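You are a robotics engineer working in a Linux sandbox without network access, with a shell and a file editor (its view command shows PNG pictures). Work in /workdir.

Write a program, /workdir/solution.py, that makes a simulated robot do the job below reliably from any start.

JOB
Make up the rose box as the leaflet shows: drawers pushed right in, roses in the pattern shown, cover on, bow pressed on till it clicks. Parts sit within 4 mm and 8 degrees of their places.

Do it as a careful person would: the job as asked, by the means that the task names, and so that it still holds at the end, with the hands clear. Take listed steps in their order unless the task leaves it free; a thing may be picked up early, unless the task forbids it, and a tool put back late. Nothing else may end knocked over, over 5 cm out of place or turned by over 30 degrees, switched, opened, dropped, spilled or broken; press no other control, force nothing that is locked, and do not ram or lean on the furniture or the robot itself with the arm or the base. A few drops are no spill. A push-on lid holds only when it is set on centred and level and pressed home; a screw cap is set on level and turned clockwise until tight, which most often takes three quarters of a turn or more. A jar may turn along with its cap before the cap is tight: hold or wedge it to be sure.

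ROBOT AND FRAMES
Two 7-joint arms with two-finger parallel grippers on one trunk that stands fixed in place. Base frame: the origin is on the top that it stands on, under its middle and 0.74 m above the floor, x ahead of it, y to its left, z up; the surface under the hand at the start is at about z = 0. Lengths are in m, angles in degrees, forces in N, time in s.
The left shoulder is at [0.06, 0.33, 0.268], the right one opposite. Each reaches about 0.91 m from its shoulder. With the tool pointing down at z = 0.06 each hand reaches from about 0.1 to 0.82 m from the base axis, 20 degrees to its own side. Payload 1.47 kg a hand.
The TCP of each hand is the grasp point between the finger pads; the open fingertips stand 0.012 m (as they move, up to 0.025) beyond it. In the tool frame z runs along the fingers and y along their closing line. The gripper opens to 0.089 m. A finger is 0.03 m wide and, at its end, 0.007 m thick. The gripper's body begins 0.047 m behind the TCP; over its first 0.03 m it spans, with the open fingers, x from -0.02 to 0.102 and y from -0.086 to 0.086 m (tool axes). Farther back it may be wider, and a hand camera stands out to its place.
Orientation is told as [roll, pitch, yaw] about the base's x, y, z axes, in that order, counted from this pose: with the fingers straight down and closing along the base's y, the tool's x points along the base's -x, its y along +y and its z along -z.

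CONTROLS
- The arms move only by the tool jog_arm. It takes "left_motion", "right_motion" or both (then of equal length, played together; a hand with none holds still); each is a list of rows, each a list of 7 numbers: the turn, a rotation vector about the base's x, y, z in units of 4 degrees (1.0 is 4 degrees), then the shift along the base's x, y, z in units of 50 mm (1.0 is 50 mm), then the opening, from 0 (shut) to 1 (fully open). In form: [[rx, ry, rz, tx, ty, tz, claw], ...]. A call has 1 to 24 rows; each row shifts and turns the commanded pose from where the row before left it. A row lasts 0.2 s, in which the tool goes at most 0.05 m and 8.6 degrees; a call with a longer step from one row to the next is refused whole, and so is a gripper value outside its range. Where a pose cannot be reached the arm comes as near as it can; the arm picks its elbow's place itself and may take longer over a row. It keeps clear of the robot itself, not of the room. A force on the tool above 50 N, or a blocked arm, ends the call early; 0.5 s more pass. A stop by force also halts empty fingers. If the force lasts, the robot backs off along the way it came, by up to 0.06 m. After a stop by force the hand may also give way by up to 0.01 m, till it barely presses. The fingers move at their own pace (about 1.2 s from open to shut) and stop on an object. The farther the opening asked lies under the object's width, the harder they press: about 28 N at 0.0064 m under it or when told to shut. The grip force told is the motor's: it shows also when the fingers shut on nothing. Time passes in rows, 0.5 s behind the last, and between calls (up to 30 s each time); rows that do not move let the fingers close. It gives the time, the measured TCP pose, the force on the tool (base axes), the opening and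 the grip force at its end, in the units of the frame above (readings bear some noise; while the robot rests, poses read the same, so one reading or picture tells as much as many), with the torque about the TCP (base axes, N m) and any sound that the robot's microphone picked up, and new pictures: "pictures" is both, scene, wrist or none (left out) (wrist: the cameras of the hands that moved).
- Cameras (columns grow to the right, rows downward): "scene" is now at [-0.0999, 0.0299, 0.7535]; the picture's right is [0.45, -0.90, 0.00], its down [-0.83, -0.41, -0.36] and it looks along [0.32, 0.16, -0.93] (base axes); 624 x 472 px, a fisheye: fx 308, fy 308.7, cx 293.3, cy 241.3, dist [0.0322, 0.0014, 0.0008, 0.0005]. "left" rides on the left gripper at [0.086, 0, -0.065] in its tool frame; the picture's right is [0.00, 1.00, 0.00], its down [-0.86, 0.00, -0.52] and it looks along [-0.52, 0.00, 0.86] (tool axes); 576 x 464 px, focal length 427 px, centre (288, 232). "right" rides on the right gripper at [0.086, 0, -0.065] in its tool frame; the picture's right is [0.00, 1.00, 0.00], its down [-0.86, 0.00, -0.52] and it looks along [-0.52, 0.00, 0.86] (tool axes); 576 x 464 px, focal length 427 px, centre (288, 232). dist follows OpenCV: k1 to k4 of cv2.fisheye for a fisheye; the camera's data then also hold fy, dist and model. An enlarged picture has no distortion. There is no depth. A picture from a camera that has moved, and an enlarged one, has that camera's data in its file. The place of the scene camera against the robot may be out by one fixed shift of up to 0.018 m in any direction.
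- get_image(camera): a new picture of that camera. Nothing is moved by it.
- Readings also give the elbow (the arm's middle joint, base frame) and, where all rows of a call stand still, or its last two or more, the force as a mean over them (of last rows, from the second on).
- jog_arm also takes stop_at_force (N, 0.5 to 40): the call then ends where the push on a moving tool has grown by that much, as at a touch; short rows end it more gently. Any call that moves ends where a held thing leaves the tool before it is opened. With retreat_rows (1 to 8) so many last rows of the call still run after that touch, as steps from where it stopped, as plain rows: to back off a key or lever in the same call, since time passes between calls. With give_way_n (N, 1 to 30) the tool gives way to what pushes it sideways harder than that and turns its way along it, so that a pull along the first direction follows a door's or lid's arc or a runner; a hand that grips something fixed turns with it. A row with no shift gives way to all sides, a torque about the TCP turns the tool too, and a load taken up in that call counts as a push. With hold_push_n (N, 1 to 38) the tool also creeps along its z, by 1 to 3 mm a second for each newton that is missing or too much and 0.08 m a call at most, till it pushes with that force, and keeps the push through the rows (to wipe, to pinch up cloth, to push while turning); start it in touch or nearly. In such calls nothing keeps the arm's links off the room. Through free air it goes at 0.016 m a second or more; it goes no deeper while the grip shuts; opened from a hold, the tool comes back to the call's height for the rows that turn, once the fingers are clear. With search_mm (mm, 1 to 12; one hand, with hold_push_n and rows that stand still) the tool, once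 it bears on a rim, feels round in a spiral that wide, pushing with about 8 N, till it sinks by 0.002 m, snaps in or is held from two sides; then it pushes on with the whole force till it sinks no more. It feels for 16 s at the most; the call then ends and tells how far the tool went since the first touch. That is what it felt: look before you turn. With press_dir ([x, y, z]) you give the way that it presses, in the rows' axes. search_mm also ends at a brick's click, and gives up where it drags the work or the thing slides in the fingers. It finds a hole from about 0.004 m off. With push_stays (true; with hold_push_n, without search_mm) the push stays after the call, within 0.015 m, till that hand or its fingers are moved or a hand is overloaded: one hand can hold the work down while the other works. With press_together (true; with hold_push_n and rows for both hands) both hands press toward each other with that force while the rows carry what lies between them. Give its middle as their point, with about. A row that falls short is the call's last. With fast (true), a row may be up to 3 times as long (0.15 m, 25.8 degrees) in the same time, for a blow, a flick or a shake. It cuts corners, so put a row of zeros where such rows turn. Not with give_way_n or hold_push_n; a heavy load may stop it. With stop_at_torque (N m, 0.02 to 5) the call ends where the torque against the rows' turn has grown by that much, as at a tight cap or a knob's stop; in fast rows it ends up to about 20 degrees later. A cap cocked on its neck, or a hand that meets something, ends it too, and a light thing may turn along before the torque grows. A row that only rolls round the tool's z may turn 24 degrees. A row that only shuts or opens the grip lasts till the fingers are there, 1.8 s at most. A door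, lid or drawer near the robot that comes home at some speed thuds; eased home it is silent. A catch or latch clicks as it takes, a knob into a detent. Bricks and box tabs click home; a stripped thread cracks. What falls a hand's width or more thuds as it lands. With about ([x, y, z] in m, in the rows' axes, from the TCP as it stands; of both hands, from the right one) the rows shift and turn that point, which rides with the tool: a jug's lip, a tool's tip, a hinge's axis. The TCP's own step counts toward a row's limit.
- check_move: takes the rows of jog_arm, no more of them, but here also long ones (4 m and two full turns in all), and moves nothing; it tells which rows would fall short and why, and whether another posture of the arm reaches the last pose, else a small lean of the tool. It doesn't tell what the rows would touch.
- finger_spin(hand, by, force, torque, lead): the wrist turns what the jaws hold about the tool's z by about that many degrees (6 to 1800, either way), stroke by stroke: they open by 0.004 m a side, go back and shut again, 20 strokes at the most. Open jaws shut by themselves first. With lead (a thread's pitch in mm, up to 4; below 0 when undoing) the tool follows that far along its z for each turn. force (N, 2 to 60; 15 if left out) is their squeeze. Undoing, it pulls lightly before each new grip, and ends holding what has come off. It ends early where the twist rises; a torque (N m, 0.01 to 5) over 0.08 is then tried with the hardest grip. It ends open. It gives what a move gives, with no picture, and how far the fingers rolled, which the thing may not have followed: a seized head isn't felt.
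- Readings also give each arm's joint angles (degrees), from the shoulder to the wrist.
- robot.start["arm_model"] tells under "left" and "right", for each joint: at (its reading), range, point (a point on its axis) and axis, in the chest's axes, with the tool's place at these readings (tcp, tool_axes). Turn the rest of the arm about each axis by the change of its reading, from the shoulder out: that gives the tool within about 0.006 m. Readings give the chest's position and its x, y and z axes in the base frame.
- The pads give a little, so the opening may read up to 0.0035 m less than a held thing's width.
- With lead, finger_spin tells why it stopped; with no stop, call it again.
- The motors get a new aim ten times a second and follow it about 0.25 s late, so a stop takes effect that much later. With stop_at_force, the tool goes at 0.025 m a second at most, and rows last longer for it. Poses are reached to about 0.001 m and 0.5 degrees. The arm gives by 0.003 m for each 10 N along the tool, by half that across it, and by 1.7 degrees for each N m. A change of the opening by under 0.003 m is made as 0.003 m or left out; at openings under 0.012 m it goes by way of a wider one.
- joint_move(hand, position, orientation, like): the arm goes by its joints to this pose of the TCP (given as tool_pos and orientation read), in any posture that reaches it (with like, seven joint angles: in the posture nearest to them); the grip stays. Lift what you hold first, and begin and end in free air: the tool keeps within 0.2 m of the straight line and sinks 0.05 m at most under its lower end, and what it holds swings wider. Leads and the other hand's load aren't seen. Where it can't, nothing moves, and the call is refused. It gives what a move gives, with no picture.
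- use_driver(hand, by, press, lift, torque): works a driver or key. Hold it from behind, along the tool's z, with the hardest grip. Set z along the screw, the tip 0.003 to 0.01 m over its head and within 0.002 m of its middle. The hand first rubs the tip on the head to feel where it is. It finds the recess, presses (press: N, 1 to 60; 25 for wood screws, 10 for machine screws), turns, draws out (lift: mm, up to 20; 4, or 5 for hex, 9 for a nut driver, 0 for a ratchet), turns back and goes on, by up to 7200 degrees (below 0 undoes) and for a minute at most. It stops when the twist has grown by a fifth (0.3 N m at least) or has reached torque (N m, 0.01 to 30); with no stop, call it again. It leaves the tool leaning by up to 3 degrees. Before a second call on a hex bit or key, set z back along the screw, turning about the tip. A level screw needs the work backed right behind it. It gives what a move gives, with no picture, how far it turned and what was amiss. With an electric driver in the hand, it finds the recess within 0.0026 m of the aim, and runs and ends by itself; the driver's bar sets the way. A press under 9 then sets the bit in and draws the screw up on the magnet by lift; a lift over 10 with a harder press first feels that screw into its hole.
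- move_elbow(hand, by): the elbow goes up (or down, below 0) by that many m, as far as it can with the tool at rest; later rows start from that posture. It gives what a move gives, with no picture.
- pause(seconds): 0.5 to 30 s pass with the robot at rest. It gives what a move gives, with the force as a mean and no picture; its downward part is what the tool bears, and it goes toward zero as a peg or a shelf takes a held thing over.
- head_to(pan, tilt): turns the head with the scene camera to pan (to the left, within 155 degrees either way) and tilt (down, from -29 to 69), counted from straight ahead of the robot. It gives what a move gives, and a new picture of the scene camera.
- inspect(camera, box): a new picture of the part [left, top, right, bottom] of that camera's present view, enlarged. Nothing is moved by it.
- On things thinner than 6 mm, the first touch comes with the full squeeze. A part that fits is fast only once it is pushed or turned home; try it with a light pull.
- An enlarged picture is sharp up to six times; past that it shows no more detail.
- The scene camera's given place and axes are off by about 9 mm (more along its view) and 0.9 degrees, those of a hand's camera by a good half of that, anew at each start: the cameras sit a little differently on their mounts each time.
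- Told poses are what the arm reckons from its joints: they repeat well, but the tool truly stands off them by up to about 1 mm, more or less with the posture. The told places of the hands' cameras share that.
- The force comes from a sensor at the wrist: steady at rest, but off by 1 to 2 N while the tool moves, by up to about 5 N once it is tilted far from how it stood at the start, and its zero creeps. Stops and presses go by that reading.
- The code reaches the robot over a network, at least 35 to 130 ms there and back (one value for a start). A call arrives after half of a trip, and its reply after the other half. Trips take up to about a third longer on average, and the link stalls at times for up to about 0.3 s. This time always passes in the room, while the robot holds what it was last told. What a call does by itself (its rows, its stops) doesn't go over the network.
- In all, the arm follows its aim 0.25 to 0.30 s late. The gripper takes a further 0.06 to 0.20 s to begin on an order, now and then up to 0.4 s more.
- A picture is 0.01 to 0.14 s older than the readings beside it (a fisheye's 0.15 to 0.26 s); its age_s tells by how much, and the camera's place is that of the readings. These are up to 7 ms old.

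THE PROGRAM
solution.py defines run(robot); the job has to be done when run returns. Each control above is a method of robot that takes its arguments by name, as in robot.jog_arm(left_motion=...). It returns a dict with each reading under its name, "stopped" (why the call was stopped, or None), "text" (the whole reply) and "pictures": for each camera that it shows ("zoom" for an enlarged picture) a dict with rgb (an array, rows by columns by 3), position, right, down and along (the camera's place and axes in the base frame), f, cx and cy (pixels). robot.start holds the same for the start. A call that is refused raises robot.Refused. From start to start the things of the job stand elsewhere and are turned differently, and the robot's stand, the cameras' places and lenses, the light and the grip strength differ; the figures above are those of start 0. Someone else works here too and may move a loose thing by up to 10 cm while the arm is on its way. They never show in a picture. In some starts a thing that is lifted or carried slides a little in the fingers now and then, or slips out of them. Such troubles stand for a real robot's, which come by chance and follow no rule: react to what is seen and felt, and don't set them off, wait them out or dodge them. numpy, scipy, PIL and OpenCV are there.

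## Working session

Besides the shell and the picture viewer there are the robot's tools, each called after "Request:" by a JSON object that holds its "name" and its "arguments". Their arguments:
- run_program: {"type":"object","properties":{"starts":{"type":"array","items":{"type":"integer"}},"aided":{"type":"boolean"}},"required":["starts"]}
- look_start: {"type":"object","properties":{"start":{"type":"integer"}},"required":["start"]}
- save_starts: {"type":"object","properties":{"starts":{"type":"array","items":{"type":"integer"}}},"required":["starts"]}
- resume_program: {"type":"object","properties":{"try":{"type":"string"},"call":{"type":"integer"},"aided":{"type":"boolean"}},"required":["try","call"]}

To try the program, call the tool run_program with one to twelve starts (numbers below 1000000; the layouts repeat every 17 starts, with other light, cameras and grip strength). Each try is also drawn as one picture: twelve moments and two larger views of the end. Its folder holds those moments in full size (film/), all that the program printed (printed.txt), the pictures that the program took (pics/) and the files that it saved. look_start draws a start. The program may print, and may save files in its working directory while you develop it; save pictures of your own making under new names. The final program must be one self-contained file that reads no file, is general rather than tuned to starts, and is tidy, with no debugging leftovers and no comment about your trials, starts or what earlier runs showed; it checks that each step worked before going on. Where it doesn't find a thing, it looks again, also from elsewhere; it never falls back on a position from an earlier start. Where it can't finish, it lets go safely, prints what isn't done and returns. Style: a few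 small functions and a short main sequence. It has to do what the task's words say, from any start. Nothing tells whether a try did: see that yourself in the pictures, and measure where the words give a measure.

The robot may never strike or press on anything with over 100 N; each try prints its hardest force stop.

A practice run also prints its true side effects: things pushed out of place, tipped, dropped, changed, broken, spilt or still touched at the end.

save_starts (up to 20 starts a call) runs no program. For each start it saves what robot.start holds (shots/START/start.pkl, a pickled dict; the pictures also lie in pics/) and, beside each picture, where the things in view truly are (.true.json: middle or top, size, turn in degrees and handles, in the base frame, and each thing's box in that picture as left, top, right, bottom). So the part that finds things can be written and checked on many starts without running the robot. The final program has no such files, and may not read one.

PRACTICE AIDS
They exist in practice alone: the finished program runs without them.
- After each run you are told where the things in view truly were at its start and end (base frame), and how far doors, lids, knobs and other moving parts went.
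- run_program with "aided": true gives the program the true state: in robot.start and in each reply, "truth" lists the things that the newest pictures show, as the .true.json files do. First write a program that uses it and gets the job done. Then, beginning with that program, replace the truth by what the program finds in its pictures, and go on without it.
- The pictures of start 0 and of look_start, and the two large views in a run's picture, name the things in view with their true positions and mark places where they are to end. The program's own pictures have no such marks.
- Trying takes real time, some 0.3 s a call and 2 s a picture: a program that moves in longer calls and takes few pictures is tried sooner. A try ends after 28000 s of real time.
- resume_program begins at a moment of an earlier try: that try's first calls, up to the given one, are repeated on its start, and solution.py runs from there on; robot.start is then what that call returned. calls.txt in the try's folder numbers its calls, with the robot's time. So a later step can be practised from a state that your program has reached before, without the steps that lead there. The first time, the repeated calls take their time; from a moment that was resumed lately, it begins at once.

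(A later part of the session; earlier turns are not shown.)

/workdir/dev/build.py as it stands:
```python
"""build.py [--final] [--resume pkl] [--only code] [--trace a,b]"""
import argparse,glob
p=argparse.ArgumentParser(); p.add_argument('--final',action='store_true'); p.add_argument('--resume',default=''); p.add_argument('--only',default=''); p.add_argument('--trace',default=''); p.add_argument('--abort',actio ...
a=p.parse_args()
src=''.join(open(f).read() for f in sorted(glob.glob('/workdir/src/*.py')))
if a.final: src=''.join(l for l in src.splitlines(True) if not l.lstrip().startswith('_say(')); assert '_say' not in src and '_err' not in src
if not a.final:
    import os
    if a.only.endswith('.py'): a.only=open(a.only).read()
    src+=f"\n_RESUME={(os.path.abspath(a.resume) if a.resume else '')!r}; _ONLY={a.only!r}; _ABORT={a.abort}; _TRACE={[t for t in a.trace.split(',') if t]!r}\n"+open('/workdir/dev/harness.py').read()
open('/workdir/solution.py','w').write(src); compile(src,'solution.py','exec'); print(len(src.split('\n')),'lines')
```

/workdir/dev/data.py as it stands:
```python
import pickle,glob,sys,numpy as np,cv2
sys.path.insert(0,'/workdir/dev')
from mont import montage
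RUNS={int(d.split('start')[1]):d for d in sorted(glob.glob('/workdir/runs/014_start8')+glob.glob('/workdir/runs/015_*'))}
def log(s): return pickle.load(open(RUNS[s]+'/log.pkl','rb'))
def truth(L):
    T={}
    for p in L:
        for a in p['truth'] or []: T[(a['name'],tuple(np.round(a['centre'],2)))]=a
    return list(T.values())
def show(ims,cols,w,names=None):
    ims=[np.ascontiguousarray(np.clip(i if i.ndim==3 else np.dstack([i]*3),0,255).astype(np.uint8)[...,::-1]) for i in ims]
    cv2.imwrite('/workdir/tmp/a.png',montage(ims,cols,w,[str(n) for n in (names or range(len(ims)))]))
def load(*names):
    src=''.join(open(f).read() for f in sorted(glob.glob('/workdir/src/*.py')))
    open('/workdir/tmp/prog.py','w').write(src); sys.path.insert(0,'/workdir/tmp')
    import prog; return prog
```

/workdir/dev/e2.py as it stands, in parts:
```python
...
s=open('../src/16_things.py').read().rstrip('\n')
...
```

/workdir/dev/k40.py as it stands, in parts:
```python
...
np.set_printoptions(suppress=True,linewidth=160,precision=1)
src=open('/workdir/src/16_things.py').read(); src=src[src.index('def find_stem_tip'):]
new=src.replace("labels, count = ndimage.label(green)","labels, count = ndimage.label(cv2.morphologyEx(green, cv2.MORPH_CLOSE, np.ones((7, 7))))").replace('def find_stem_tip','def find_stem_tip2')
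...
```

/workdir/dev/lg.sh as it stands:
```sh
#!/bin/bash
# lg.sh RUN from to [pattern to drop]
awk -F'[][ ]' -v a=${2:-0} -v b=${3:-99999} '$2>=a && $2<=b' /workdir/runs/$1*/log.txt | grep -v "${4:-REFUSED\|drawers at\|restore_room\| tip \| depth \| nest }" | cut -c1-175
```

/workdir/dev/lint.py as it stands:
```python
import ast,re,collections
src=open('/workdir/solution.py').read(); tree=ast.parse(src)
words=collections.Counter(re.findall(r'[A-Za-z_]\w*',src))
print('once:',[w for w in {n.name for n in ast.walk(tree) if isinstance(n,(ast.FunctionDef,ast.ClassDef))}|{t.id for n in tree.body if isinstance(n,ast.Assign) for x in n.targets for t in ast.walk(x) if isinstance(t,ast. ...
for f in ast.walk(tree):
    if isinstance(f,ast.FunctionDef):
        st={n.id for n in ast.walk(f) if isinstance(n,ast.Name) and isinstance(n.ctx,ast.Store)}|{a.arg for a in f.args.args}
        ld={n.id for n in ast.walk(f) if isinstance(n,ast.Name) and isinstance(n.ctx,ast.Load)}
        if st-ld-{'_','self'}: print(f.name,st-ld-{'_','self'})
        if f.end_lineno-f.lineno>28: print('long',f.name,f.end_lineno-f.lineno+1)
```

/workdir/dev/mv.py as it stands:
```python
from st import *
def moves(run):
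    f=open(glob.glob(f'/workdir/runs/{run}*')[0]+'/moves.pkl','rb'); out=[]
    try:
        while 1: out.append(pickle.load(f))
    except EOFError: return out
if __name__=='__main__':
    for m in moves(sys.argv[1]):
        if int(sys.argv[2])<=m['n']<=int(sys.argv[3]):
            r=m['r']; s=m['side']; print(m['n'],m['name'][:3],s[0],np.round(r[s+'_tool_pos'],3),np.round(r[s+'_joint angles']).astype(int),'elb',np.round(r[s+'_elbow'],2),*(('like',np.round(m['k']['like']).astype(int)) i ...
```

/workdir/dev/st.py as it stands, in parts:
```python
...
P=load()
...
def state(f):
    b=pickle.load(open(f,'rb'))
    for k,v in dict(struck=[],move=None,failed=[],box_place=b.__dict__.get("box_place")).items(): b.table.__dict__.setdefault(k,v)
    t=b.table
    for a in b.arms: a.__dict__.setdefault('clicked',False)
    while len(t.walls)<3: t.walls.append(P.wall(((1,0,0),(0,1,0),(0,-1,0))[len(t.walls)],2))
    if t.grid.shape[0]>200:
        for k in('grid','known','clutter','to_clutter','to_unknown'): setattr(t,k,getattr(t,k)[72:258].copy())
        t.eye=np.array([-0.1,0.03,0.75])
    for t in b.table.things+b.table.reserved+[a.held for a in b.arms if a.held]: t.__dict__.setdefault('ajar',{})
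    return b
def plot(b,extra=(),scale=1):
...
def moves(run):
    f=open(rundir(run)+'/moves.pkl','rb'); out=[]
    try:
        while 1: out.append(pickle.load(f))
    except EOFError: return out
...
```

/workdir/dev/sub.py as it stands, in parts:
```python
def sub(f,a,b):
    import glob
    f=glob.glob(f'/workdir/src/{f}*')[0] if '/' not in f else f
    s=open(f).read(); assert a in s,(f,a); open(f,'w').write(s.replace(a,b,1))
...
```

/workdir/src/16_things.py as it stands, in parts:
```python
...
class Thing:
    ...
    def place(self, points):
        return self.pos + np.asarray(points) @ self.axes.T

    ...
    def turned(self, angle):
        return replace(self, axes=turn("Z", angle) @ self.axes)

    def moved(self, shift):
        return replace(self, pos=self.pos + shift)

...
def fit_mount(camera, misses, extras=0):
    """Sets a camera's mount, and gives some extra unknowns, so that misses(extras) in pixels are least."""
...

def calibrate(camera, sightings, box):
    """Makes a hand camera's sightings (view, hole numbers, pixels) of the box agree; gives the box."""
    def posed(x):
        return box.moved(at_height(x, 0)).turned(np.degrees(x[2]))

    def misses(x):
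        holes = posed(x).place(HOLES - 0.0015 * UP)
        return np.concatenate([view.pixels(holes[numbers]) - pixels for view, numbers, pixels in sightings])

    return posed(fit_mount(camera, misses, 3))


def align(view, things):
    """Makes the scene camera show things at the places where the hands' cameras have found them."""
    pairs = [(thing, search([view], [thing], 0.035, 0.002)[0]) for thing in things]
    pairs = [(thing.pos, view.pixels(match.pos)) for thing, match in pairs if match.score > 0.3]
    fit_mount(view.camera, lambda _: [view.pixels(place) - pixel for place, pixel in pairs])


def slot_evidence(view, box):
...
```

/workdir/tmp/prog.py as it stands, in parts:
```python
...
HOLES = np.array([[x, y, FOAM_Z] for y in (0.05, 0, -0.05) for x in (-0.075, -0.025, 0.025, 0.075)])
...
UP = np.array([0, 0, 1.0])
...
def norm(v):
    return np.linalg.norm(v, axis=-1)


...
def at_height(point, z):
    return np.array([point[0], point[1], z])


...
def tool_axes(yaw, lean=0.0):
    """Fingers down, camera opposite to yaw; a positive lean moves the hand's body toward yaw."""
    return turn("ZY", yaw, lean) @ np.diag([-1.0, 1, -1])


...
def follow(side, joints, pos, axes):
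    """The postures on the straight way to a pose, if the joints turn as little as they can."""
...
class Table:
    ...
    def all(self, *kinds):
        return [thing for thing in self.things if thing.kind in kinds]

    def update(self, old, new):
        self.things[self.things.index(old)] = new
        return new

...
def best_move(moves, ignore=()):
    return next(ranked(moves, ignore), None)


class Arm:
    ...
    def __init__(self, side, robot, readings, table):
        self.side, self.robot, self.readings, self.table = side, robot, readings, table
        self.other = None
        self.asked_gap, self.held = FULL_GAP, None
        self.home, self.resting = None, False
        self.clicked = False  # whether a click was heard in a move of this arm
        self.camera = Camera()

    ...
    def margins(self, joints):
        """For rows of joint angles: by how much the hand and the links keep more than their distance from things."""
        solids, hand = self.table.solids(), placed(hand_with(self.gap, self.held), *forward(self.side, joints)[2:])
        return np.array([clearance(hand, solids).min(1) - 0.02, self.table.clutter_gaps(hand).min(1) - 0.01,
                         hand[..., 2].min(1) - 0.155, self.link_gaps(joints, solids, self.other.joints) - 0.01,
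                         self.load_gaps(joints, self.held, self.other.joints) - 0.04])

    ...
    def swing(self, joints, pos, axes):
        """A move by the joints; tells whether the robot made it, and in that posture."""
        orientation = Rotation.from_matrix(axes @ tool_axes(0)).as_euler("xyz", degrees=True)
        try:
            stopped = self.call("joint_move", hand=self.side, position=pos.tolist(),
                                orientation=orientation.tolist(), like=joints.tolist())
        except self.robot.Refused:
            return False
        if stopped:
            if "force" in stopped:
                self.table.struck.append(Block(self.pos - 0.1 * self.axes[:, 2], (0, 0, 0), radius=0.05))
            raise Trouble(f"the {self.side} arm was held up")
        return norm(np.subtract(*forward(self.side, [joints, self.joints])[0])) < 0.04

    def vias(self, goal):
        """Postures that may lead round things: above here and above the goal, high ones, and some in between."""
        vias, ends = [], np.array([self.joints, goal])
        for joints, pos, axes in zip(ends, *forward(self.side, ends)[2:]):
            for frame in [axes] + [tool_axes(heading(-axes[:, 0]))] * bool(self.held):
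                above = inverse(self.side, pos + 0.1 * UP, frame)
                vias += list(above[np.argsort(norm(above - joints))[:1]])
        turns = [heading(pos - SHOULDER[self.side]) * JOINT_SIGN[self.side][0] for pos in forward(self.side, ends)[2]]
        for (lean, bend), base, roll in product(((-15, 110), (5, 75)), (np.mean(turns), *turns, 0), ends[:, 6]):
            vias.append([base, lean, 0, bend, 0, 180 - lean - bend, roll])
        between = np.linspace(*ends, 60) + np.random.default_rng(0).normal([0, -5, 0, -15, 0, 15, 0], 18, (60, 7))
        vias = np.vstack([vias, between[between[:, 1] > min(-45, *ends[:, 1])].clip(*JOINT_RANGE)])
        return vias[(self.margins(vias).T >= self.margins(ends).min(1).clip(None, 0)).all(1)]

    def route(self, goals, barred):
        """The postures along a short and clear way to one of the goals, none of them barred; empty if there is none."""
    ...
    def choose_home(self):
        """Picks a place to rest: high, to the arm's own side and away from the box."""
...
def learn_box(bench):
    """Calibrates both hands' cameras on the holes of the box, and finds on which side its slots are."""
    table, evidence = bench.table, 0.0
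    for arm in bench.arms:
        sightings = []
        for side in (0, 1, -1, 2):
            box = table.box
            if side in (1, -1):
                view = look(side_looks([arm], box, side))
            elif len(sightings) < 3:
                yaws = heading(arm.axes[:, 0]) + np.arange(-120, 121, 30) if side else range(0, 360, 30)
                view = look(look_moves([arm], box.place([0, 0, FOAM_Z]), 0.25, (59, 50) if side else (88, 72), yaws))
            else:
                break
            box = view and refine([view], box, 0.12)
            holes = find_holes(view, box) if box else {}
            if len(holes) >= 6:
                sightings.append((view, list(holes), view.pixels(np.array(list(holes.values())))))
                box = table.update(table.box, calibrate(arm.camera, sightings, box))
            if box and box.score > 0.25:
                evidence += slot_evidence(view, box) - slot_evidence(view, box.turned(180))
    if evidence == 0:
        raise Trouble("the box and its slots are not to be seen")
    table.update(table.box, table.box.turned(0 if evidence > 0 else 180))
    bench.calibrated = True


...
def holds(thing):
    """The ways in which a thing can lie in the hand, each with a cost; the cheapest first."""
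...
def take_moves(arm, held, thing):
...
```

```bash
cd /workdir/dev && cat sub.py && python3 - <<'E'
from sub import *
import inspect
E
python3 - <<'E'
p='/workdir/src/16_things.py'; s=open(p).read()
old=s[s.index('def calibrate('):s.index('def align(')]
new='''def calibrate(camera, sightings, box):
    """Makes a hand camera's sightings (view, hole numbers, pixels) of the box agree; gives the box.

    In each of them the hand may truly stand a little off its told pose, by a shift and a turn of its own.
    """
    def posed(x):
        return box.moved(at_height(x, 0)).turned(np.degrees(x[2]))

    def misses(x):
        holes, offsets = posed(x).place(HOLES - 0.0015 * UP), x[3:].reshape(-1, 2, 3)
        errors = [0.4 * offsets / [[0.0007], [0.0025]]]
        for (view, numbers, pixels), (shift, spin) in zip(sightings, offsets):
            errors.append(view.pixels(holes[numbers] + shift + np.cross(spin, holes[numbers] - view.eye)) - pixels)
        return np.concatenate(errors, axis=None)

    return posed(fit_mount(camera, misses, 3 + 6 * len(sightings)))


'''
open(p,'w').write(s.replace(old,new))
E
sed -i "s/for lab,f in .*/for lab,f in (('src',P.calibrate),('r.25',lambda *a:new(*a,0.0007,0.25)),('t.4 r.15',lambda *a:new(*a,0.0004,0.15))):/" z8.py; python3 z8.py | grep -v "^       "; python3 mv.py 059 836 904; ./lg.sh 059 878 904 NOTHING | head -40
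```

```text
def sub(f,a,b):
    import glob
    f=glob.glob(f'/workdir/src/{f}*')[0] if '/' not in f else f
    s=open(f).read(); assert a in s,(f,a); open(f,'w').write(s.replace(a,b,1))
def cut(f,a,b,new):
    """replace from the start of a up to (not including) b"""
    import glob
    f=glob.glob(f'/workdir/src/{f}*')[0] if '/' not in f else f
    s=open(f).read(); i=s.index(a); j=s.index(b,i+1) if b else len(s); open(f,'w').write(s[:i]+new+s[j:])
src 106 mount rms [0.31 0.26 0.28 3.   3.13 5.66 0.22] max [ 0.99  0.97  0.8  10.67  9.16 13.35  0.56] 
    L-R rms [0.61 0.56 0.28] max [1.43 1.63 0.71] n(yaw>1) 0
r.25 106 mount rms [0.3  0.25 0.26 2.99 3.14 5.66 0.22] max [ 0.96  0.93  0.72 10.68  9.16 13.34  0.56] 
    L-R rms [0.62 0.58 0.29] max [1.54 1.82 0.78] n(yaw>1) 0
t.4 r.15 106 mount rms [0.31 0.26 0.29 3.02 3.15 5.69 0.22] max [ 1.01  0.94  0.82 10.73  9.17 13.4   0.56] 
    L-R rms [0.6  0.57 0.26] max [1.46 1.78 0.7 ] n(yaw>1) 0
836 joi l [0.264 0.686 0.41 ] [ -19  -14  -34   98   -8   93 -128] elb [0.02 0.35 0.56] like [ -20  -14  -34   99   -8   93 -128] 
837 joi r [ 0.387 -0.358  0.152] [   6  -22  -10  152   -5   50 -106] elb [-0.   -0.35  0.56] like [   5  -22  -10  152   -5   50 -106] 
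839 jog r [ 0.387 -0.358  0.2  ] [   6  -27  -10  147   -5   60 -106] elb [-0.02 -0.35  0.55] [ 0.1  1.6 -0.6] 0.0886 
840 jog l [0.265 0.685 0.41 ] [ -19  -14  -34   99   -8   93 -128] elb [0.02 0.35 0.56] [0.6 0.1 0.3] 0.0889 
841 joi r [ 0.415 -0.535  0.41 ] [   0  -12  -26   99   -5   93 -130] elb [ 0.04 -0.35  0.56] like [   1  -13  -26   99   -5   93 -130] 
842 joi l [0.265 0.685 0.41 ] [ -12  -15  -39   99  -10   93 -126] elb [0.02 0.35 0.56] like [ -11  -15  -40   99  -10   93 -126] 
847 joi r [0.354 0.208 0.254] [ 49  18   4  95  30  58 -81] elb [ 0.15 -0.22  0.53] like [ 53  18   0  95  31  59 -82] 
849 joi r [ 0.415 -0.536  0.41 ] [   1  -13  -26   99   -5   92 -130] elb [ 0.04 -0.35  0.56] like [   1  -13  -26   99   -5   93 -130] 
850 joi l [0.342 0.474 0.251] [ -18  -30  -25  142   17   71 -105] elb [-0.05  0.32  0.55] like [ -19  -30  -24  142   18   72 -106] 
852 joi l [0.174 0.651 0.231] [-52 -34 -32 148  14  57 -87] elb [-0.04  0.25  0.54] like [-53 -33 -31 148  15  57 -88] 
854 joi l [0.459 0.328 0.181] [-10 -16  -2 146  38  46 -97] elb [0.03 0.33 0.56] like [-12 -15   0 146  39  47 -98] 
856 joi l [0.264 0.685 0.41 ] [ -28  -13  -27   99   -6   93 -130] elb [0.03 0.34 0.56] like [ -29  -13  -26   99   -5   93 -130] 
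857 joi r [ 0.38  -0.362  0.152] [  10  -24  -16  153   -9   51 -134] elb [-0.01 -0.36  0.56] like [  11  -24  -16  153   -9   51 -134] 
859 jog r [ 0.38  -0.363  0.201] [  10  -29  -15  148   -8   61 -134] elb [-0.03 -0.36  0.55] [-0.4  1.8 -0.4] 0.0886 
860 joi r [ 0.415 -0.535  0.41 ] [   1  -12  -26   99   -6   93 -130] elb [ 0.04 -0.35  0.56] like [   1  -13  -26   99   -5   93 -130] 
861 joi l [0.265 0.685 0.41 ] [ -28  -13  -27   99   -6   93 -130] elb [0.03 0.34 0.56] like [ -29  -13  -26   99   -5   93 -130] 
866 joi l [0.338 0.267 0.255] [ -10  -38    0  149   30   77 -109] elb [-0.08  0.3   0.53] like [  -8  -38   -1  149   29   76 -108] 
868 joi l [0.362 0.486 0.251] [  -9  -13  -30  126   16   84 -132] elb [0.03 0.35 0.56] like [  -9  -13  -30  126   16   84 -132] 
870 joi l [0.174 0.651 0.231] [-59 -31 -26 148  19  58 -91] elb [-0.02  0.25  0.54] like [-61 -31 -24 148  20  58 -92] 
872 joi l [0.469 0.277 0.181] [ -8 -12  26 141 -32  48 100] elb [0.05 0.3  0.56] like [ -6 -12  25 141 -32  49 100] 
874 joi l [0.411 0.142 0.198] [  2 -10  39 133 -25  62 114] elb [0.05 0.3  0.56] like [  1 -10  40 133 -25  63 114] 
876 joi l [0.458 0.187 0.198] [ -9  -9  29 132   3  55  46] elb [0.06 0.31 0.57] like [-10  -9  30 132   3  55  46] 
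878 joi l [0.264 0.685 0.41 ] [ -51  -12   -8   99   -2   92 -134] elb [0.05 0.33 0.57] like [ -53  -11   -6   99   -1   92 -134] 
879 joi r [ 0.397 -0.358  0.152] [  4 -20  -9 150  -4  50 -77] elb [ 0.01 -0.34  0.56] like [  6 -20 -11 150  -5  50 -76] 
881 jog r [ 0.396 -0.358  0.201] [  4 -25  -9 145  -4  59 -76] elb [-0.01 -0.34  0.56] [-0.1  1.8 -0.3] 0.0886 
882 joi r [ 0.415 -0.535  0.41 ] [-29 -11  -1  99   0  92 -90] elb [ 0.05 -0.33  0.57] like [-30 -11   0  99   0  92 -90] 
883 joi l [0.265 0.685 0.41 ] [ -51  -12   -8   99   -2   92 -133] elb [0.05 0.33 0.57] like [ -53  -11   -6   99   -1   92 -134] 
888 joi l [0.338 0.269 0.256] [  -6  -38   -3  149   28   76 -107] elb [-0.08  0.32  0.53] like [  -8  -38   -2  149   29   76 -108] 
890 joi l [0.359 0.482 0.252] [ -32  -12   -9  127   20   85 -135] elb [0.05 0.33 0.56] like [ -34  -12   -8  127   20   86 -136] 
892 joi l [0.174 0.651 0.231] [-61 -31 -23 148  20  59 -92] elb [-0.01  0.24  0.54] like [-61 -31 -24 148  20  58 -92] 
894 joi l [0.468 0.278 0.181] [ -7 -12  25 141 -32  48 100] elb [0.05 0.31 0.57] like [ -6 -12  24 141 -32  49 100] 
896 joi l [0.409 0.141 0.197] [  3 -10  38 133 -26  63 114] elb [0.05 0.3  0.56] like [  1 -10  40 133 -25  63 114] 
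898 joi l [0.456 0.19  0.197] [ 18  -9   2 132  -3  55  56] elb [0.07 0.33 0.57] like [ 20  -9   1 132  -3  55  56] 
900 joi l [0.265 0.686 0.41 ] [ -19  -14  -34   99   -8   93 -128] elb [0.02 0.35 0.56] like [ -20  -14  -34   99   -8   93 -128] 
901 joi r [ 0.236 -0.496  0.27 ] [-48 -31  -1 137   5  92 -61] elb [-0.01 -0.25  0.55] like [-49 -31   0 137   5  92 -61] 
902 joi r [ 0.362 -0.392  0.198] [-30 -46   5 166  38  50 -79] elb [-0.09 -0.24  0.51] like [-33 -46   8 165  40  50 -80] 
904 jog r [ 0.362 -0.392  0.2  ] [-31 -46   5 165  38  50 -79] elb [-0.09 -0.24  0.51] [-0.8  1.  -1.1] 0.0886 
[878 1594s] surveyed walls [0.71, 0.76, 2.0] missing {} real 1489s
[878 1594s] == restore_room real 1489 cpu 245
[878 1594s] drawers at [-0.1, -0.0]
[878 1594s] == fetch [8 9 10 11] real 1491 cpu 247
[878 1594s] drawers at [-0.1, -0.0]
[878 1594s] plan red(0.392,-0.375,0.046 y0 s0.50)<-4.2,-393.9 t80> right 9 7.1 180
[880 1626s] TROUBLE a red rose is not where it was | hover:1630 < take:1635 < fetch:2236
[903 1664s] TROUBLE the right arm finds no way to its rest | rest:1171 < begin:1185 < look:1212 < sweep:1348
[904 1668s] TROUBLE the right arm finds no way to its rest | rest:1171 < rest:1236 < survey:1450 < survey:2412
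[904 1668s] TROUBLE the right arm finds no way to its rest | rest:1171 < rest:1236 < survey:1450 < survey:2412
[904 1668s] TROUBLE the right arm finds no way to its rest | rest:1171 < rest:1236 < survey:1450 < survey:2412
[904 1668s] TROUBLE the right arm finds no way to its rest | rest:1171 < rest:1236 < survey:1450 < survey:2412
[904 1668s] TROUBLE the right arm finds no way to its rest | rest:1171 < rest:1236 < survey:1450 < survey:2412
[904 1668s] TROUBLE the right arm finds no way to its rest | rest:1171 < rest:1236 < survey:1450 < survey:2412
[904 1668s] TROUBLE the right arm finds no way to its rest | rest:1171 < rest:1236 < survey:1450 < survey:2412
[904 1668s] TROUBLE the right arm finds no way to its rest | rest:1171 < rest:1236 < survey:1450 < survey:2412
[904 1668s] TROUBLE the right arm finds no way to its rest | rest:1171 < rest:1236 < leave:2302 < run:2317
[904 1668s] END real 1605s cpu 314s
```

```bash
cd /workdir/dev && python3 mv.py 059 96 108; python3 mv.py 059 136 141; python3 mv.py 059 172 178; ./lg.sh 059 100 108 NOTHING;  ./lg.sh 059 137 141 NOTHING; cat ../src/17_table.py; sed -n 1,62p ../src/90_main.py
```

```text
96 jog r [0.303 0.082 0.086] [ 58  14   2 126  -1  41 -61] elb [ 0.12 -0.23  0.54] [0.1 0.1 0.7] 0.0889 STOP
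97 jog r [0.304 0.082 0.086] [ 58  14   2 126  -1  41 -62] elb [ 0.12 -0.23  0.54] [-2.2 -2.3  9.9] 0.0892 
98 jog r [0.297 0.074 0.085] [ 58  12   2 129  -1  39 -61] elb [ 0.12 -0.24  0.54] [0.7 3.3 6.9] 0.0899 
99 jog r [0.296 0.07  0.17 ] [ 57   3   3 124   0  53 -62] elb [ 0.09 -0.27  0.56] [-0.2  0.2 -0.2] 0.0889 
100 jog r [0.297 0.075 0.176] [ 57   3   3 123   0  54 -61] elb [ 0.09 -0.27  0.56] [ 0.   0.2 -0.3] 0.0889 
101 joi r [0.316 0.044 0.225] [ 43  -8   1 130  35  55 -96] elb [ 0.07 -0.32  0.56] like [ 43  -8   1 131  35  55 -96] 
103 joi r [ 0.414 -0.537  0.411] [   8  -14  -33   99   -7   93 -129] elb [ 0.04 -0.36  0.56] like [  10  -14  -34   99   -8   93 -128] 
104 joi l [0.3   0.112 0.225] [ 18 -41   9 158  39  57 -85] elb [-0.09  0.37  0.52] like [ 16 -41  10 158  40  57 -86] 
105 jog l [0.3   0.111 0.225] [ 18 -41   9 158  39  57 -85] elb [-0.09  0.37  0.52] [ 1.5  0.9 -1.2] 0.0889 
107 joi l [0.266 0.684 0.41 ] [ -18  -14  -35   99   -8   93 -128] elb [0.02 0.35 0.56] like [ -20  -14  -34   99   -8   93 -128] 
108 joi r [ 0.415 -0.535  0.41 ] [   2  -13  -27   99   -6   93 -130] elb [ 0.04 -0.35  0.56] like [   1  -13  -26   99   -5   93 -130] 
136 joi l [0.516 0.628 0.198] [-31  15  -2 104  -3  60  66] elb [0.17 0.4  0.54] like [-32  15  -1 104  -3  60  66] 
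138 joi l [0.3   0.042 0.225] [ 27   3  33 114 -16  89 154] elb [0.1  0.28 0.56] like [ 28   3  32 114 -15  89 154] 
140 joi l [0.266 0.685 0.41 ] [ -20  -14  -34   99   -8   93 -128] elb [0.02 0.35 0.56] like [ -20  -14  -34   99   -8   93 -128] 
141 joi r [ 0.415 -0.535  0.41 ] [   1  -12  -26   99   -5   93 -130] elb [ 0.04 -0.35  0.56] like [   1  -13  -26   99   -5   93 -130] 
173 joi l [0.283 0.047 0.225] [  6 -15  57 128 -13  76 124] elb [0.01 0.29 0.56] like [  6 -16  57 128 -12  76 124] 
175 joi l [ 0.472 -0.053  0.143] [ 18  25  28 101 -14  57 -20] elb [0.21 0.25 0.51] like [ 18  25  29 102 -14  57 -20] 
177 jog l [0.455 0.004 0.073] [ 14  22  27 118 -14  42 -22] elb [0.2  0.27 0.52] [ 0.1  0.2 -0.2] 0.0889 
[102 200s] == fetch [12 13] real 174 cpu 29
[102 200s] plan drawer(0.463,-0.027,0.000 y-162 s0.67)<2.3,0.5 3.2> left 13 2.7 180
[106 206s] TROUBLE there is no way to a drawer | hover:1614 < take:1635 < fetch:2236
[137 250s] surveyed walls [0.71, 0.76, 2.0] missing {} real 220s
[137 250s] == make_room real 220 cpu 39
[137 250s] room 2.3 [0. 0. 0.] [] left 1
[137 250s] == fetch [12 13] real 221 cpu 40
[137 250s] plan drawer(0.460,-0.027,0.000 y-162 s0.69)<-1.4,-0.2 2.8> left 13 3.1 180
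[139 257s] TROUBLE there is no way to a drawer | hover:1614 < take:1635 < fetch:2236


# ---------------------------------------------------------------- the table

def wall(way, room):
    return Block((2 + room) * np.array(way), (2, 2, 2))


class Table:
    """What is known of the table: the job's things, the walls, and where anything else stands."""
    CELL = 0.005

    def __init__(self):
        self.things = []
        self.walls = [wall((1, 0, 0), 0.68), wall((0, 1, 0), LEAST_ROOM), wall((0, -1, 0), 2)]  # until they are seen
        self.struck = []  # places where a hand has met something unseen
        self.reserved = []  # room that has to stay free, as things
        self.box_place = None  # where the box stood before the drawers went in
        self.move, self.failed = None, []  # the move that was begun last, and those that did not work out
        self.grid = square(np.array([0.38, 0.22, 0]), 164, self.CELL)[72:258]
        self.eye = UP  # of the scene camera
        self.known, self.clutter = np.zeros((2, *self.grid.shape[:2]), bool)
        self.to_clutter = self.to_unknown = np.ones(self.known.shape)

    box = property(lambda self: next(iter(self.all("box")), None))

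    def all(self, *kinds):
        return [thing for thing in self.things if thing.kind in kinds]

    def update(self, old, new):
        self.things[self.things.index(old)] = new
        return new

    @contextmanager
    def supposing(self, box):
        """Lets plans be made as if the box were another."""
        known = self.box
        yield self.update(known, box)
        self.update(box, known)

    def solids(self, ignore=()):
        things = [solid for thing in self.things if thing not in ignore for solid in thing.solids()]
        return STAND + self.walls + self.struck + things

    def floor(self, point):
        """The height of what a thing at this place would lie on."""
        tops = [0.0]
        for thing in self.all("box", "rack", "cover"):
            half = BODIES[thing.kind][0][1]
            if (abs(thing.local(point)[:2]) < np.add(half[:2], 0.005)).all():
                tops.append(thing.pos[2] + half[2])
        return max(tops)

    def riders(self):
        """The parts that lie loose on the box."""
        return [thing for thing in self.all(*NAMES) if self.floor(thing.pos) == FOAM_Z]

    def find_walls(self, view, margin):
        """A wall stands where the table's colour gives way to the wall's for good, behind or to a side."""
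        view, xs, ys = view.without(self.things, 0.02), self.grid[:, 0, 0], self.grid[0, :, 1]
        behind = np.array([view.sample("wall", self.grid), view.sample("seen", self.grid)])
        left = behind[:, (xs > -0.02) & (xs < 0.72)].transpose(0, 2, 1)
        sides = (behind, xs, (1, 0, 0)), (left, ys, (0, 1, 0)), (left[:, ::-1], -ys[::-1], (0, -1, 0))
        for i, ((colour, seen), places, way) in enumerate(sides):
            shown = ndimage.minimum_filter1d(seen, 12, axis=0) > 0.9
            rises = ndimage.correlate1d(colour, np.repeat([-1, 1], 6) / 6, axis=0) * shown
            share = ndimage.uniform_filter1d(((colour * seen).sum(1) + 1) / (seen.sum(1) + 1), 5)
            lasts = np.r_[np.minimum.accumulate(share[::-1])[::-1][6:], np.ones(6)] > 0.35
            rise = rises.sum(1) / (shown.sum(1) + 10) * (places > (0.62 if way[0] else 0.42)) * lasts
            if rise.max() > 0.25:
                self.walls[i] = wall(way, max(places[rise.argmax()] - margin, LEAST_ROOM))

    def map_clutter(self, views, keep=True):
        """Notes what the scene view and further ones show besides the job's things, where that is not yet known."""
        known, clutter, self.eye = self.known.copy(), self.clutter.copy(), views[0].eye
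        to_walls = clearance(np.insert(self.grid, 3, 0.02, -1), self.walls)
        for view in (view.without(self.things, 0.014) for view in views):
            fresh = (view.sample("seen", self.grid) > 0.99) & ~known
            marks = (view.sample("other", self.grid) > 0.5) & (to_walls > 0)
            marks |= (view.sample("wall", self.grid) < 0.3) & (to_walls < -0.08)
            clutter |= ndimage.binary_opening(ndimage.binary_closing(marks & fresh, np.ones((3, 3))), np.ones((3, 3)))
            known |= fresh | (to_walls < 0)
        for thing in self.things:
            known |= clearance(np.insert(self.grid + thing.pos[2] * UP, 3, 0.018, -1), thing.solids()) < 0
        unknown = ndimage.binary_opening(~known, np.ones((5, 5))) | (self.grid[..., 0] < -0.03)
        joined = cv2.morphologyEx(np.uint8(clutter), cv2.MORPH_CLOSE, np.ones((19, 9))) > 0
        self.to_clutter = ndimage.distance_transform_edt(~joined) * self.CELL
        self.to_unknown = ndimage.distance_transform_edt(~unknown) * self.CELL
        if keep:
            self.known, self.clutter = known, clutter

    def room(self, balls, distances):
        cells = np.moveaxis((balls[..., :2] - self.grid[0, 0, :2]) / self.CELL, -1, 0)
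        return ndimage.map_coordinates(distances, cells, order=1, mode="nearest") - balls[..., 3]

    def clutter_gaps(self, balls):
        """How far balls are from the other things, which may be as tall as the table that they hide lets them be."""
        low, behind = (balls[..., 2] - balls[..., 3]).clip(0, 0.3), balls.copy()
        behind[..., :3] += (balls[..., :3] - self.eye) * (low / (self.eye[2] - low))[..., None]
        return np.max([self.room(balls, self.to_clutter), self.room(behind, self.to_clutter) - 0.01, low - 0.28], 0)

    def free_room(self, balls, ignore=(), berth=0.0):
        """How much bare table there is round each of some rows of balls; what wasn't seen counts in part.

        The other things are taken to be wider by a berth, as their pale parts don't show against the table.
        """
        solids = self.solids(ignore) + [solid for thing in self.reserved for solid in thing.solids()]
        return np.min([clearance(balls, solids), self.room(balls, self.to_clutter) - berth,
                       (self.room(balls, self.to_unknown) + 0.01).clip(0.005)], axis=(0, -1))

    def can_slide(self, thing, shift):
        """Whether a thing can be pushed along without running into anything."""
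        way = placed(thing.balls(), shift * np.linspace(0, 1, 7)[:, None], np.eye(3))
        gaps = clearance(way, self.solids([thing])).min(1)
        return gaps.min() > min(gaps[0], 0.003) - 0.003 and self.free_room(way[-1], [thing]) > -0.002


# ---------------------------------------------------------------- the job

def fit(arm, seats):
    """Fits the part that an arm holds into one of the seats; tells if the arm could get there."""
    for seat in seats_for(arm.held, seats):
        move = begin(seat_moves(arm, arm.held, seat))
        if move:
            FITTERS[arm.held.kind](arm, seat, move.poses[-1][1])
            return True
    return False


def fetch(bench, seats):
    """Takes a part for one of the seats, the most awkward first, or else moves one to a better place."""
    table = bench.table
    parts = [thing for thing in table.things if seats_for(thing, seats)]
    loose = [part for part in parts if table.floor(part.pos) != RACK_Z]
    awkward = [part for part in loose if part.tilt > 10
               and all(other.tilt > 10 or norm(other.pos - part.pos) > 0.14 for other in loose)]
    parts.sort(key=lambda part: norm(part.pos - table.box.pos))
    parts.sort(key=lambda part: (part not in awkward, part not in loose, part.tilt > 10))
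    if not parts:
        raise Trouble(f"no {NAMES[SEATS[seats[0]][0]]} is to be seen")
    for part in parts:
        plan = good_plan(plans(bench.free_arms, part, seats_for(part, seats), seat_moves))
        if plan and plan.cost > 7 and set_aside(bench, part, worst=plan.cost + 0.5):
            return
        if plan:
            _say('plan', _err(part), plan.arm.side, plan.goal, round(plan.cost, 1), round(lean(plan.held.axes * -1)))
            if part.kind in ("drawer", "cover"):
                look_at_box(table, [plan.arm])
            if part.kind == "cover" and table.box.open_seats(range(COVER)):
                raise Trouble("a rose has left its hole")
            if take(plan) and not fit(plan.arm, [plan.goal]):
                unload(plan.arm)
            return
    if len(bench.free_arms) == 1:
        unload(bench.free_arms[0].other)
    elif not any(best_seat_move(bench.arms, seat, parts) for seat in seats):
        raise Trouble("a seat in the box is out of reach")
    elif not any(set_aside(bench, part) for part in parts):
        work_free(bench, parts[0])


def complete(bench, seats):
    """Fills the seats of one stage."""
    for _ in range(2 * len(bench.table.box.open_seats(seats)) + 4):
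        for seat in list(bench.table.box.ajar):
            push_drawer(bench.table, bench.free_arms, seat)
        empty = bench.table.box.open_seats(seats)
        if not empty:
            return
        holding = [arm for arm in bench.arms if arm.held]
        if not any(fit(arm, empty) for arm in holding):
            for arm in holding:
                if seats_for(arm.held, empty) or not bench.table.reserved:
                    unload(arm)
            fetch(bench, empty)
    raise Trouble("a part does not go to its seat")
```

```bash
cd /workdir/dev && ls ../runs/059_start219/ | grep state | tr '\n' ' '; cat > z9.py <<'E'
from st import *
import time
np.set_printoptions(precision=3,suppress=True,linewidth=200)
b=state('/workdir/runs/059_start219/state_904_survey.pkl')
arm=b.arms[0]; print(arm.side,arm.joints,arm.pos,arm.other.joints,[t.kind for t in b.table.things])
arm.choose_home(); print(arm.home.postures)
print('margins here',arm.margins(np.array([arm.joints])).T,'goal',arm.margins(arm.home.postures).T)
print('vias',len(arm.vias(arm.home.postures[0])))
t=time.time(); print(arm.route(arm.home.postures,[]),time.time()-t)
J=np.linspace(arm.joints,arm.home.postures[0],17); print(arm.margins(J).T)
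show([plot(b)],1,900)
E
python3 z9.py
```

```text
state_0_survey.pkl state_102_fetch.pkl state_106_survey.pkl state_137_fetch.pkl state_137_make_room.pkl state_137_surveyed.pkl state_139_survey.pkl state_172_fetch.pkl state_172_make_room.pkl state_172_surveyed.pkl state_208_fetch.pkl state_244_restore_room.pkl state_278_fetch.pkl state_305_survey.pkl state_335_fetch.pkl state_335_restore_room.pkl state_335_surveyed.pkl state_362_fetch.pkl state_380_fetch.pkl state_391_survey.pkl state_443_fetch.pkl state_443_restore_room.pkl state_443_surveyed.pkl state_452_survey.pkl state_505_fetch.pkl state_505_restore_room.pkl state_505_surveyed.pkl state_522_fetch.pkl state_532_survey.pkl state_590_fetch.pkl state_590_restore_room.pkl state_590_surveyed.pkl state_607_fetch.pkl state_625_fetch.pkl state_643_fetch.pkl state_64_make_room.pkl state_64_surveyed.pkl state_654_survey.pkl state_702_fetch.pkl state_702_restore_room.pkl state_702_surveyed.pkl state_720_fetch.pkl state_736_fetch.pkl state_771_survey.pkl state_813_fetch.pkl state_813_restore_room.pkl state_813_surveyed.pkl state_835_fetch.pkl state_840_survey.pkl state_856_fetch.pkl state_856_restore_room.pkl state_856_surveyed.pkl state_859_survey.pkl state_878_fetch.pkl state_878_restore_room.pkl state_878_surveyed.pkl state_881_survey.pkl state_904_survey.pkl right [-30.6 -45.9   5.2 165.4  37.7  49.8 -78.7] [ 0.362 -0.392  0.2  ] [ -18.9  -14.1  -34.4   98.8   -7.8   92.7 -127.7] ['box', 'leaflet', 'rack', 'cover', 'bow', 'purple', 'purple', 'white']
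[[ -30.     -11.143   -0.      98.844   -0.      92.299  -90.   ]
 [ -55.069  -12.1     21.311   98.801    4.373   92.486  -94.   ]
 [   5.636  -13.202  -29.984   98.748   -6.561   92.72   -84.   ]
 [ -82.111  -16.255   42.603   98.576   10.943   93.472 -100.   ]
 [  28.436  -18.075  -46.953   98.459  -13.138   93.993  -78.   ]
 [ -98.482  -22.094   52.921   98.161   17.54    95.333 -106.   ]]
margins here [[0.145 0.002 0.03  0.03  0.96 ]] goal [[0.194 0.01  0.246 0.042 0.96 ]
 [0.194 0.01  0.246 0.042 0.96 ]
 [0.194 0.01  0.246 0.042 0.96 ]
 [0.194 0.01  0.246 0.042 0.96 ]
 [0.194 0.01  0.246 0.042 0.96 ]
 [0.194 0.01  0.246 0.042 0.96 ]]
vias 54
[] 0.2356407642364502
[[ 0.145  0.002  0.03   0.03   0.96 ]
 [ 0.155 -0.015  0.047  0.031  0.96 ]
 [ 0.162 -0.023  0.062  0.032  0.96 ]
 [ 0.169 -0.016  0.077  0.034  0.96 ]
 [ 0.177 -0.013  0.092  0.035  0.96 ]
 [ 0.186 -0.013  0.106  0.036  0.96 ]
 [ 0.195 -0.013  0.12   0.037  0.96 ]
 [ 0.204 -0.005  0.133  0.038  0.96 ]
 [ 0.214  0.008  0.146  0.039  0.96 ]
 [ 0.213  0.01   0.159  0.039  0.96 ]
 [ 0.208  0.01   0.172  0.04   0.96 ]
 [ 0.204  0.01   0.185  0.04   0.96 ]
 [ 0.2    0.01   0.197  0.041  0.96 ]
 [ 0.198  0.01   0.209  0.041  0.96 ]
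 [ 0.195  0.01   0.222  0.041  0.96 ]
 [ 0.194  0.01   0.234  0.042  0.96 ]
 [ 0.194  0.01   0.246  0.042  0.96 ]]
```

```bash
cd /workdir/dev && cat > z10.py <<'E'
from st import *
import time
np.set_printoptions(precision=3,suppress=True,linewidth=200)
M=moves('059')
def at(f,n):
    b=state('/workdir/runs/059_start219/'+f)
    for a in b.arms: a.trail=[]
    for m in M:
        if m['n']<=n:
            a=[a for a in b.arms if a.side==m['side']][0]
            if m['name']=='joint_move': a.trail=a.trail[-4:]+[a.joints]
            a.readings.update(m['r'])
    return b
b=at('state_904_survey.pkl',904); arm=b.arms[0]; arm.choose_home()
print('route',np.round(arm.route(arm.home.postures,[])))
for dz in (0.05,0.1):
    j=P.follow(arm.side,arm.joints,arm.pos+dz*P.UP,arm.axes)[-1]; print(dz,arm.margins(P.follow(arm.side,arm.joints,arm.pos+dz*P.UP,arm.axes))[1])
    a=P.copy(arm); a.trail=[]; a.readings={**arm.readings,'right_joint angles':j}; print(np.round(a.route(arm.home.postures,[])))
for f,n in (('state_106_survey.pkl',105),('state_139_survey.pkl',138)):
    b=at(f,n); arm=b.arms[1]; print(f,arm.joints,'failed',len(b.table.failed),'here',arm.margins(np.array([arm.joints])).T)
    for mv in b.table.failed[-5:]:
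        print(mv.arm.side,round(mv.cost,1),mv.poses[0][0],np.round(mv.postures[0]),arm.margins(mv.postures[:1]).T,'route',len(arm.route(mv.postures,[])))
    d=min(b.table.all('drawer'),key=lambda t:t.pos[1]); b.table.failed=[]
    for c,h in P.holds(d)[:4]:
        mv=P.best_move(P.take_moves(arm,h,d),[d]); print('  ',c,mv and (round(mv.cost,1),len(arm.route(mv.postures,[]))))
E
echo BEFORE; python3 z10.py
python3 - <<'E'
from sub import *
sub('20','''        self.home, self.resting = None, False
''','''        self.home, self.resting = None, False
        self.trail = []  # the postures that the last moves by the joints began in
''')
sub('20','''        orientation = Rotation.from_matrix(axes @ tool_axes(0)).as_euler("xyz", degrees=True)
''','''        orientation = Rotation.from_matrix(axes @ tool_axes(0)).as_euler("xyz", degrees=True)
        self.trail = self.trail[-4:] + [self.joints]
''')
sub('20','''        """Postures that may lead round things: above here and above the goal, high ones, and some in between."""
        vias, ends = [], np.array([self.joints, goal])''','''        """Postures that may lead round things: recent ones, above here and the goal, high ones and some in between."""
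        vias, ends = list(self.trail), np.array([self.joints, goal])''')
E
echo AFTER; python3 z10.py
```

```text
BEFORE
route []
0.05 [ 0.002 -0.011 -0.023 -0.027 -0.025 -0.024]
[[-30. -11.  -0.  99.  -0.  92. -90.]]
0.1 [ 0.002 -0.022 -0.025 -0.016 -0.013 -0.008]
[[-30. -11.  -0.  99.  -0.  92. -90.]]
state_106_survey.pkl [ 17.7 -41.2   8.9 157.6  39.1  56.6 -85.3] failed 1 here [[0.114 0.19  0.056 0.033 0.96 ]]
left 0.9 [0.3   0.112 0.225] [ 28. -41.  -0. 158.  32.  53. -80.] [[0.115 0.191 0.057 0.031 0.96 ]] route 1
   0.0 None
   0.0 None
   0.72 (np.float64(1.4), 1)
   0.72 None
state_139_survey.pkl [ 26.7   2.8  33.4 114.4 -15.6  89.3 154. ] failed 2 here [[0.114 0.01  0.056 0.042 0.96 ]]
left 0.9 [0.3   0.112 0.225] [ 28. -41.  -0. 158.  32.  53. -80.] [[0.115 0.191 0.057 0.031 0.96 ]] route 1
left 0.5 [0.301 0.042 0.225] [ 28.   3.  32. 114. -15.  89. 154.] [[0.115 0.01  0.057 0.041 0.96 ]] route 1
   0.0 None
   0.0 None
   0.72 (np.float64(1.7), 1)
   0.72 None
AFTER
route [[-48. -31.  -1. 137.   5.  92. -61.]
 [-30. -11.  -0.  99.  -0.  92. -90.]]
0.05 [ 0.002 -0.011 -0.023 -0.027 -0.025 -0.024]
[[-30. -11.  -0.  99.  -0.  92. -90.]]
0.1 [ 0.002 -0.022 -0.025 -0.016 -0.013 -0.008]
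[[-30. -11.  -0.  99.  -0.  92. -90.]]
state_106_survey.pkl [ 17.7 -41.2   8.9 157.6  39.1  56.6 -85.3] failed 1 here [[0.114 0.19  0.056 0.033 0.96 ]]
left 0.9 [0.3   0.112 0.225] [ 28. -41.  -0. 158.  32.  53. -80.] [[0.115 0.191 0.057 0.031 0.96 ]] route 1
   0.0 None
   0.0 None
   0.72 (np.float64(1.4), 1)
   0.72 None
state_139_survey.pkl [ 26.7   2.8  33.4 114.4 -15.6  89.3 154. ] failed 2 here [[0.114 0.01  0.056 0.042 0.96 ]]
left 0.9 [0.3   0.112 0.225] [ 28. -41.  -0. 158.  32.  53. -80.] [[0.115 0.191 0.057 0.031 0.96 ]] route 1
left 0.5 [0.301 0.042 0.225] [ 28.   3.  32. 114. -15.  89. 154.] [[0.115 0.01  0.057 0.041 0.96 ]] route 1
   0.0 None
   0.0 None
   0.72 (np.float64(1.7), 1)
   0.72 None
```

```bash
cd /workdir/dev && python3 - <<'E'
from sub import *
sub('30','''            if len(holes) >= 6:
                sightings.append(''','''            if len(holes) >= 6:
                sightings = sightings if norm(box.pos - table.box.pos) < 0.03 else []  # else the box has been moved
                sightings.append(''')
sub('/workdir/dev/st.py',"a.__dict__.setdefault('clicked',False)","a.__dict__.setdefault('clicked',False); a.__dict__.setdefault('trail',[])")
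E
python3 build.py --final && python3 lint.py; python3 build.py
```

```text
2309 lines
once: ['run', 'numpy']
long search 32
put_cover {'axes'}
2446 lines
```

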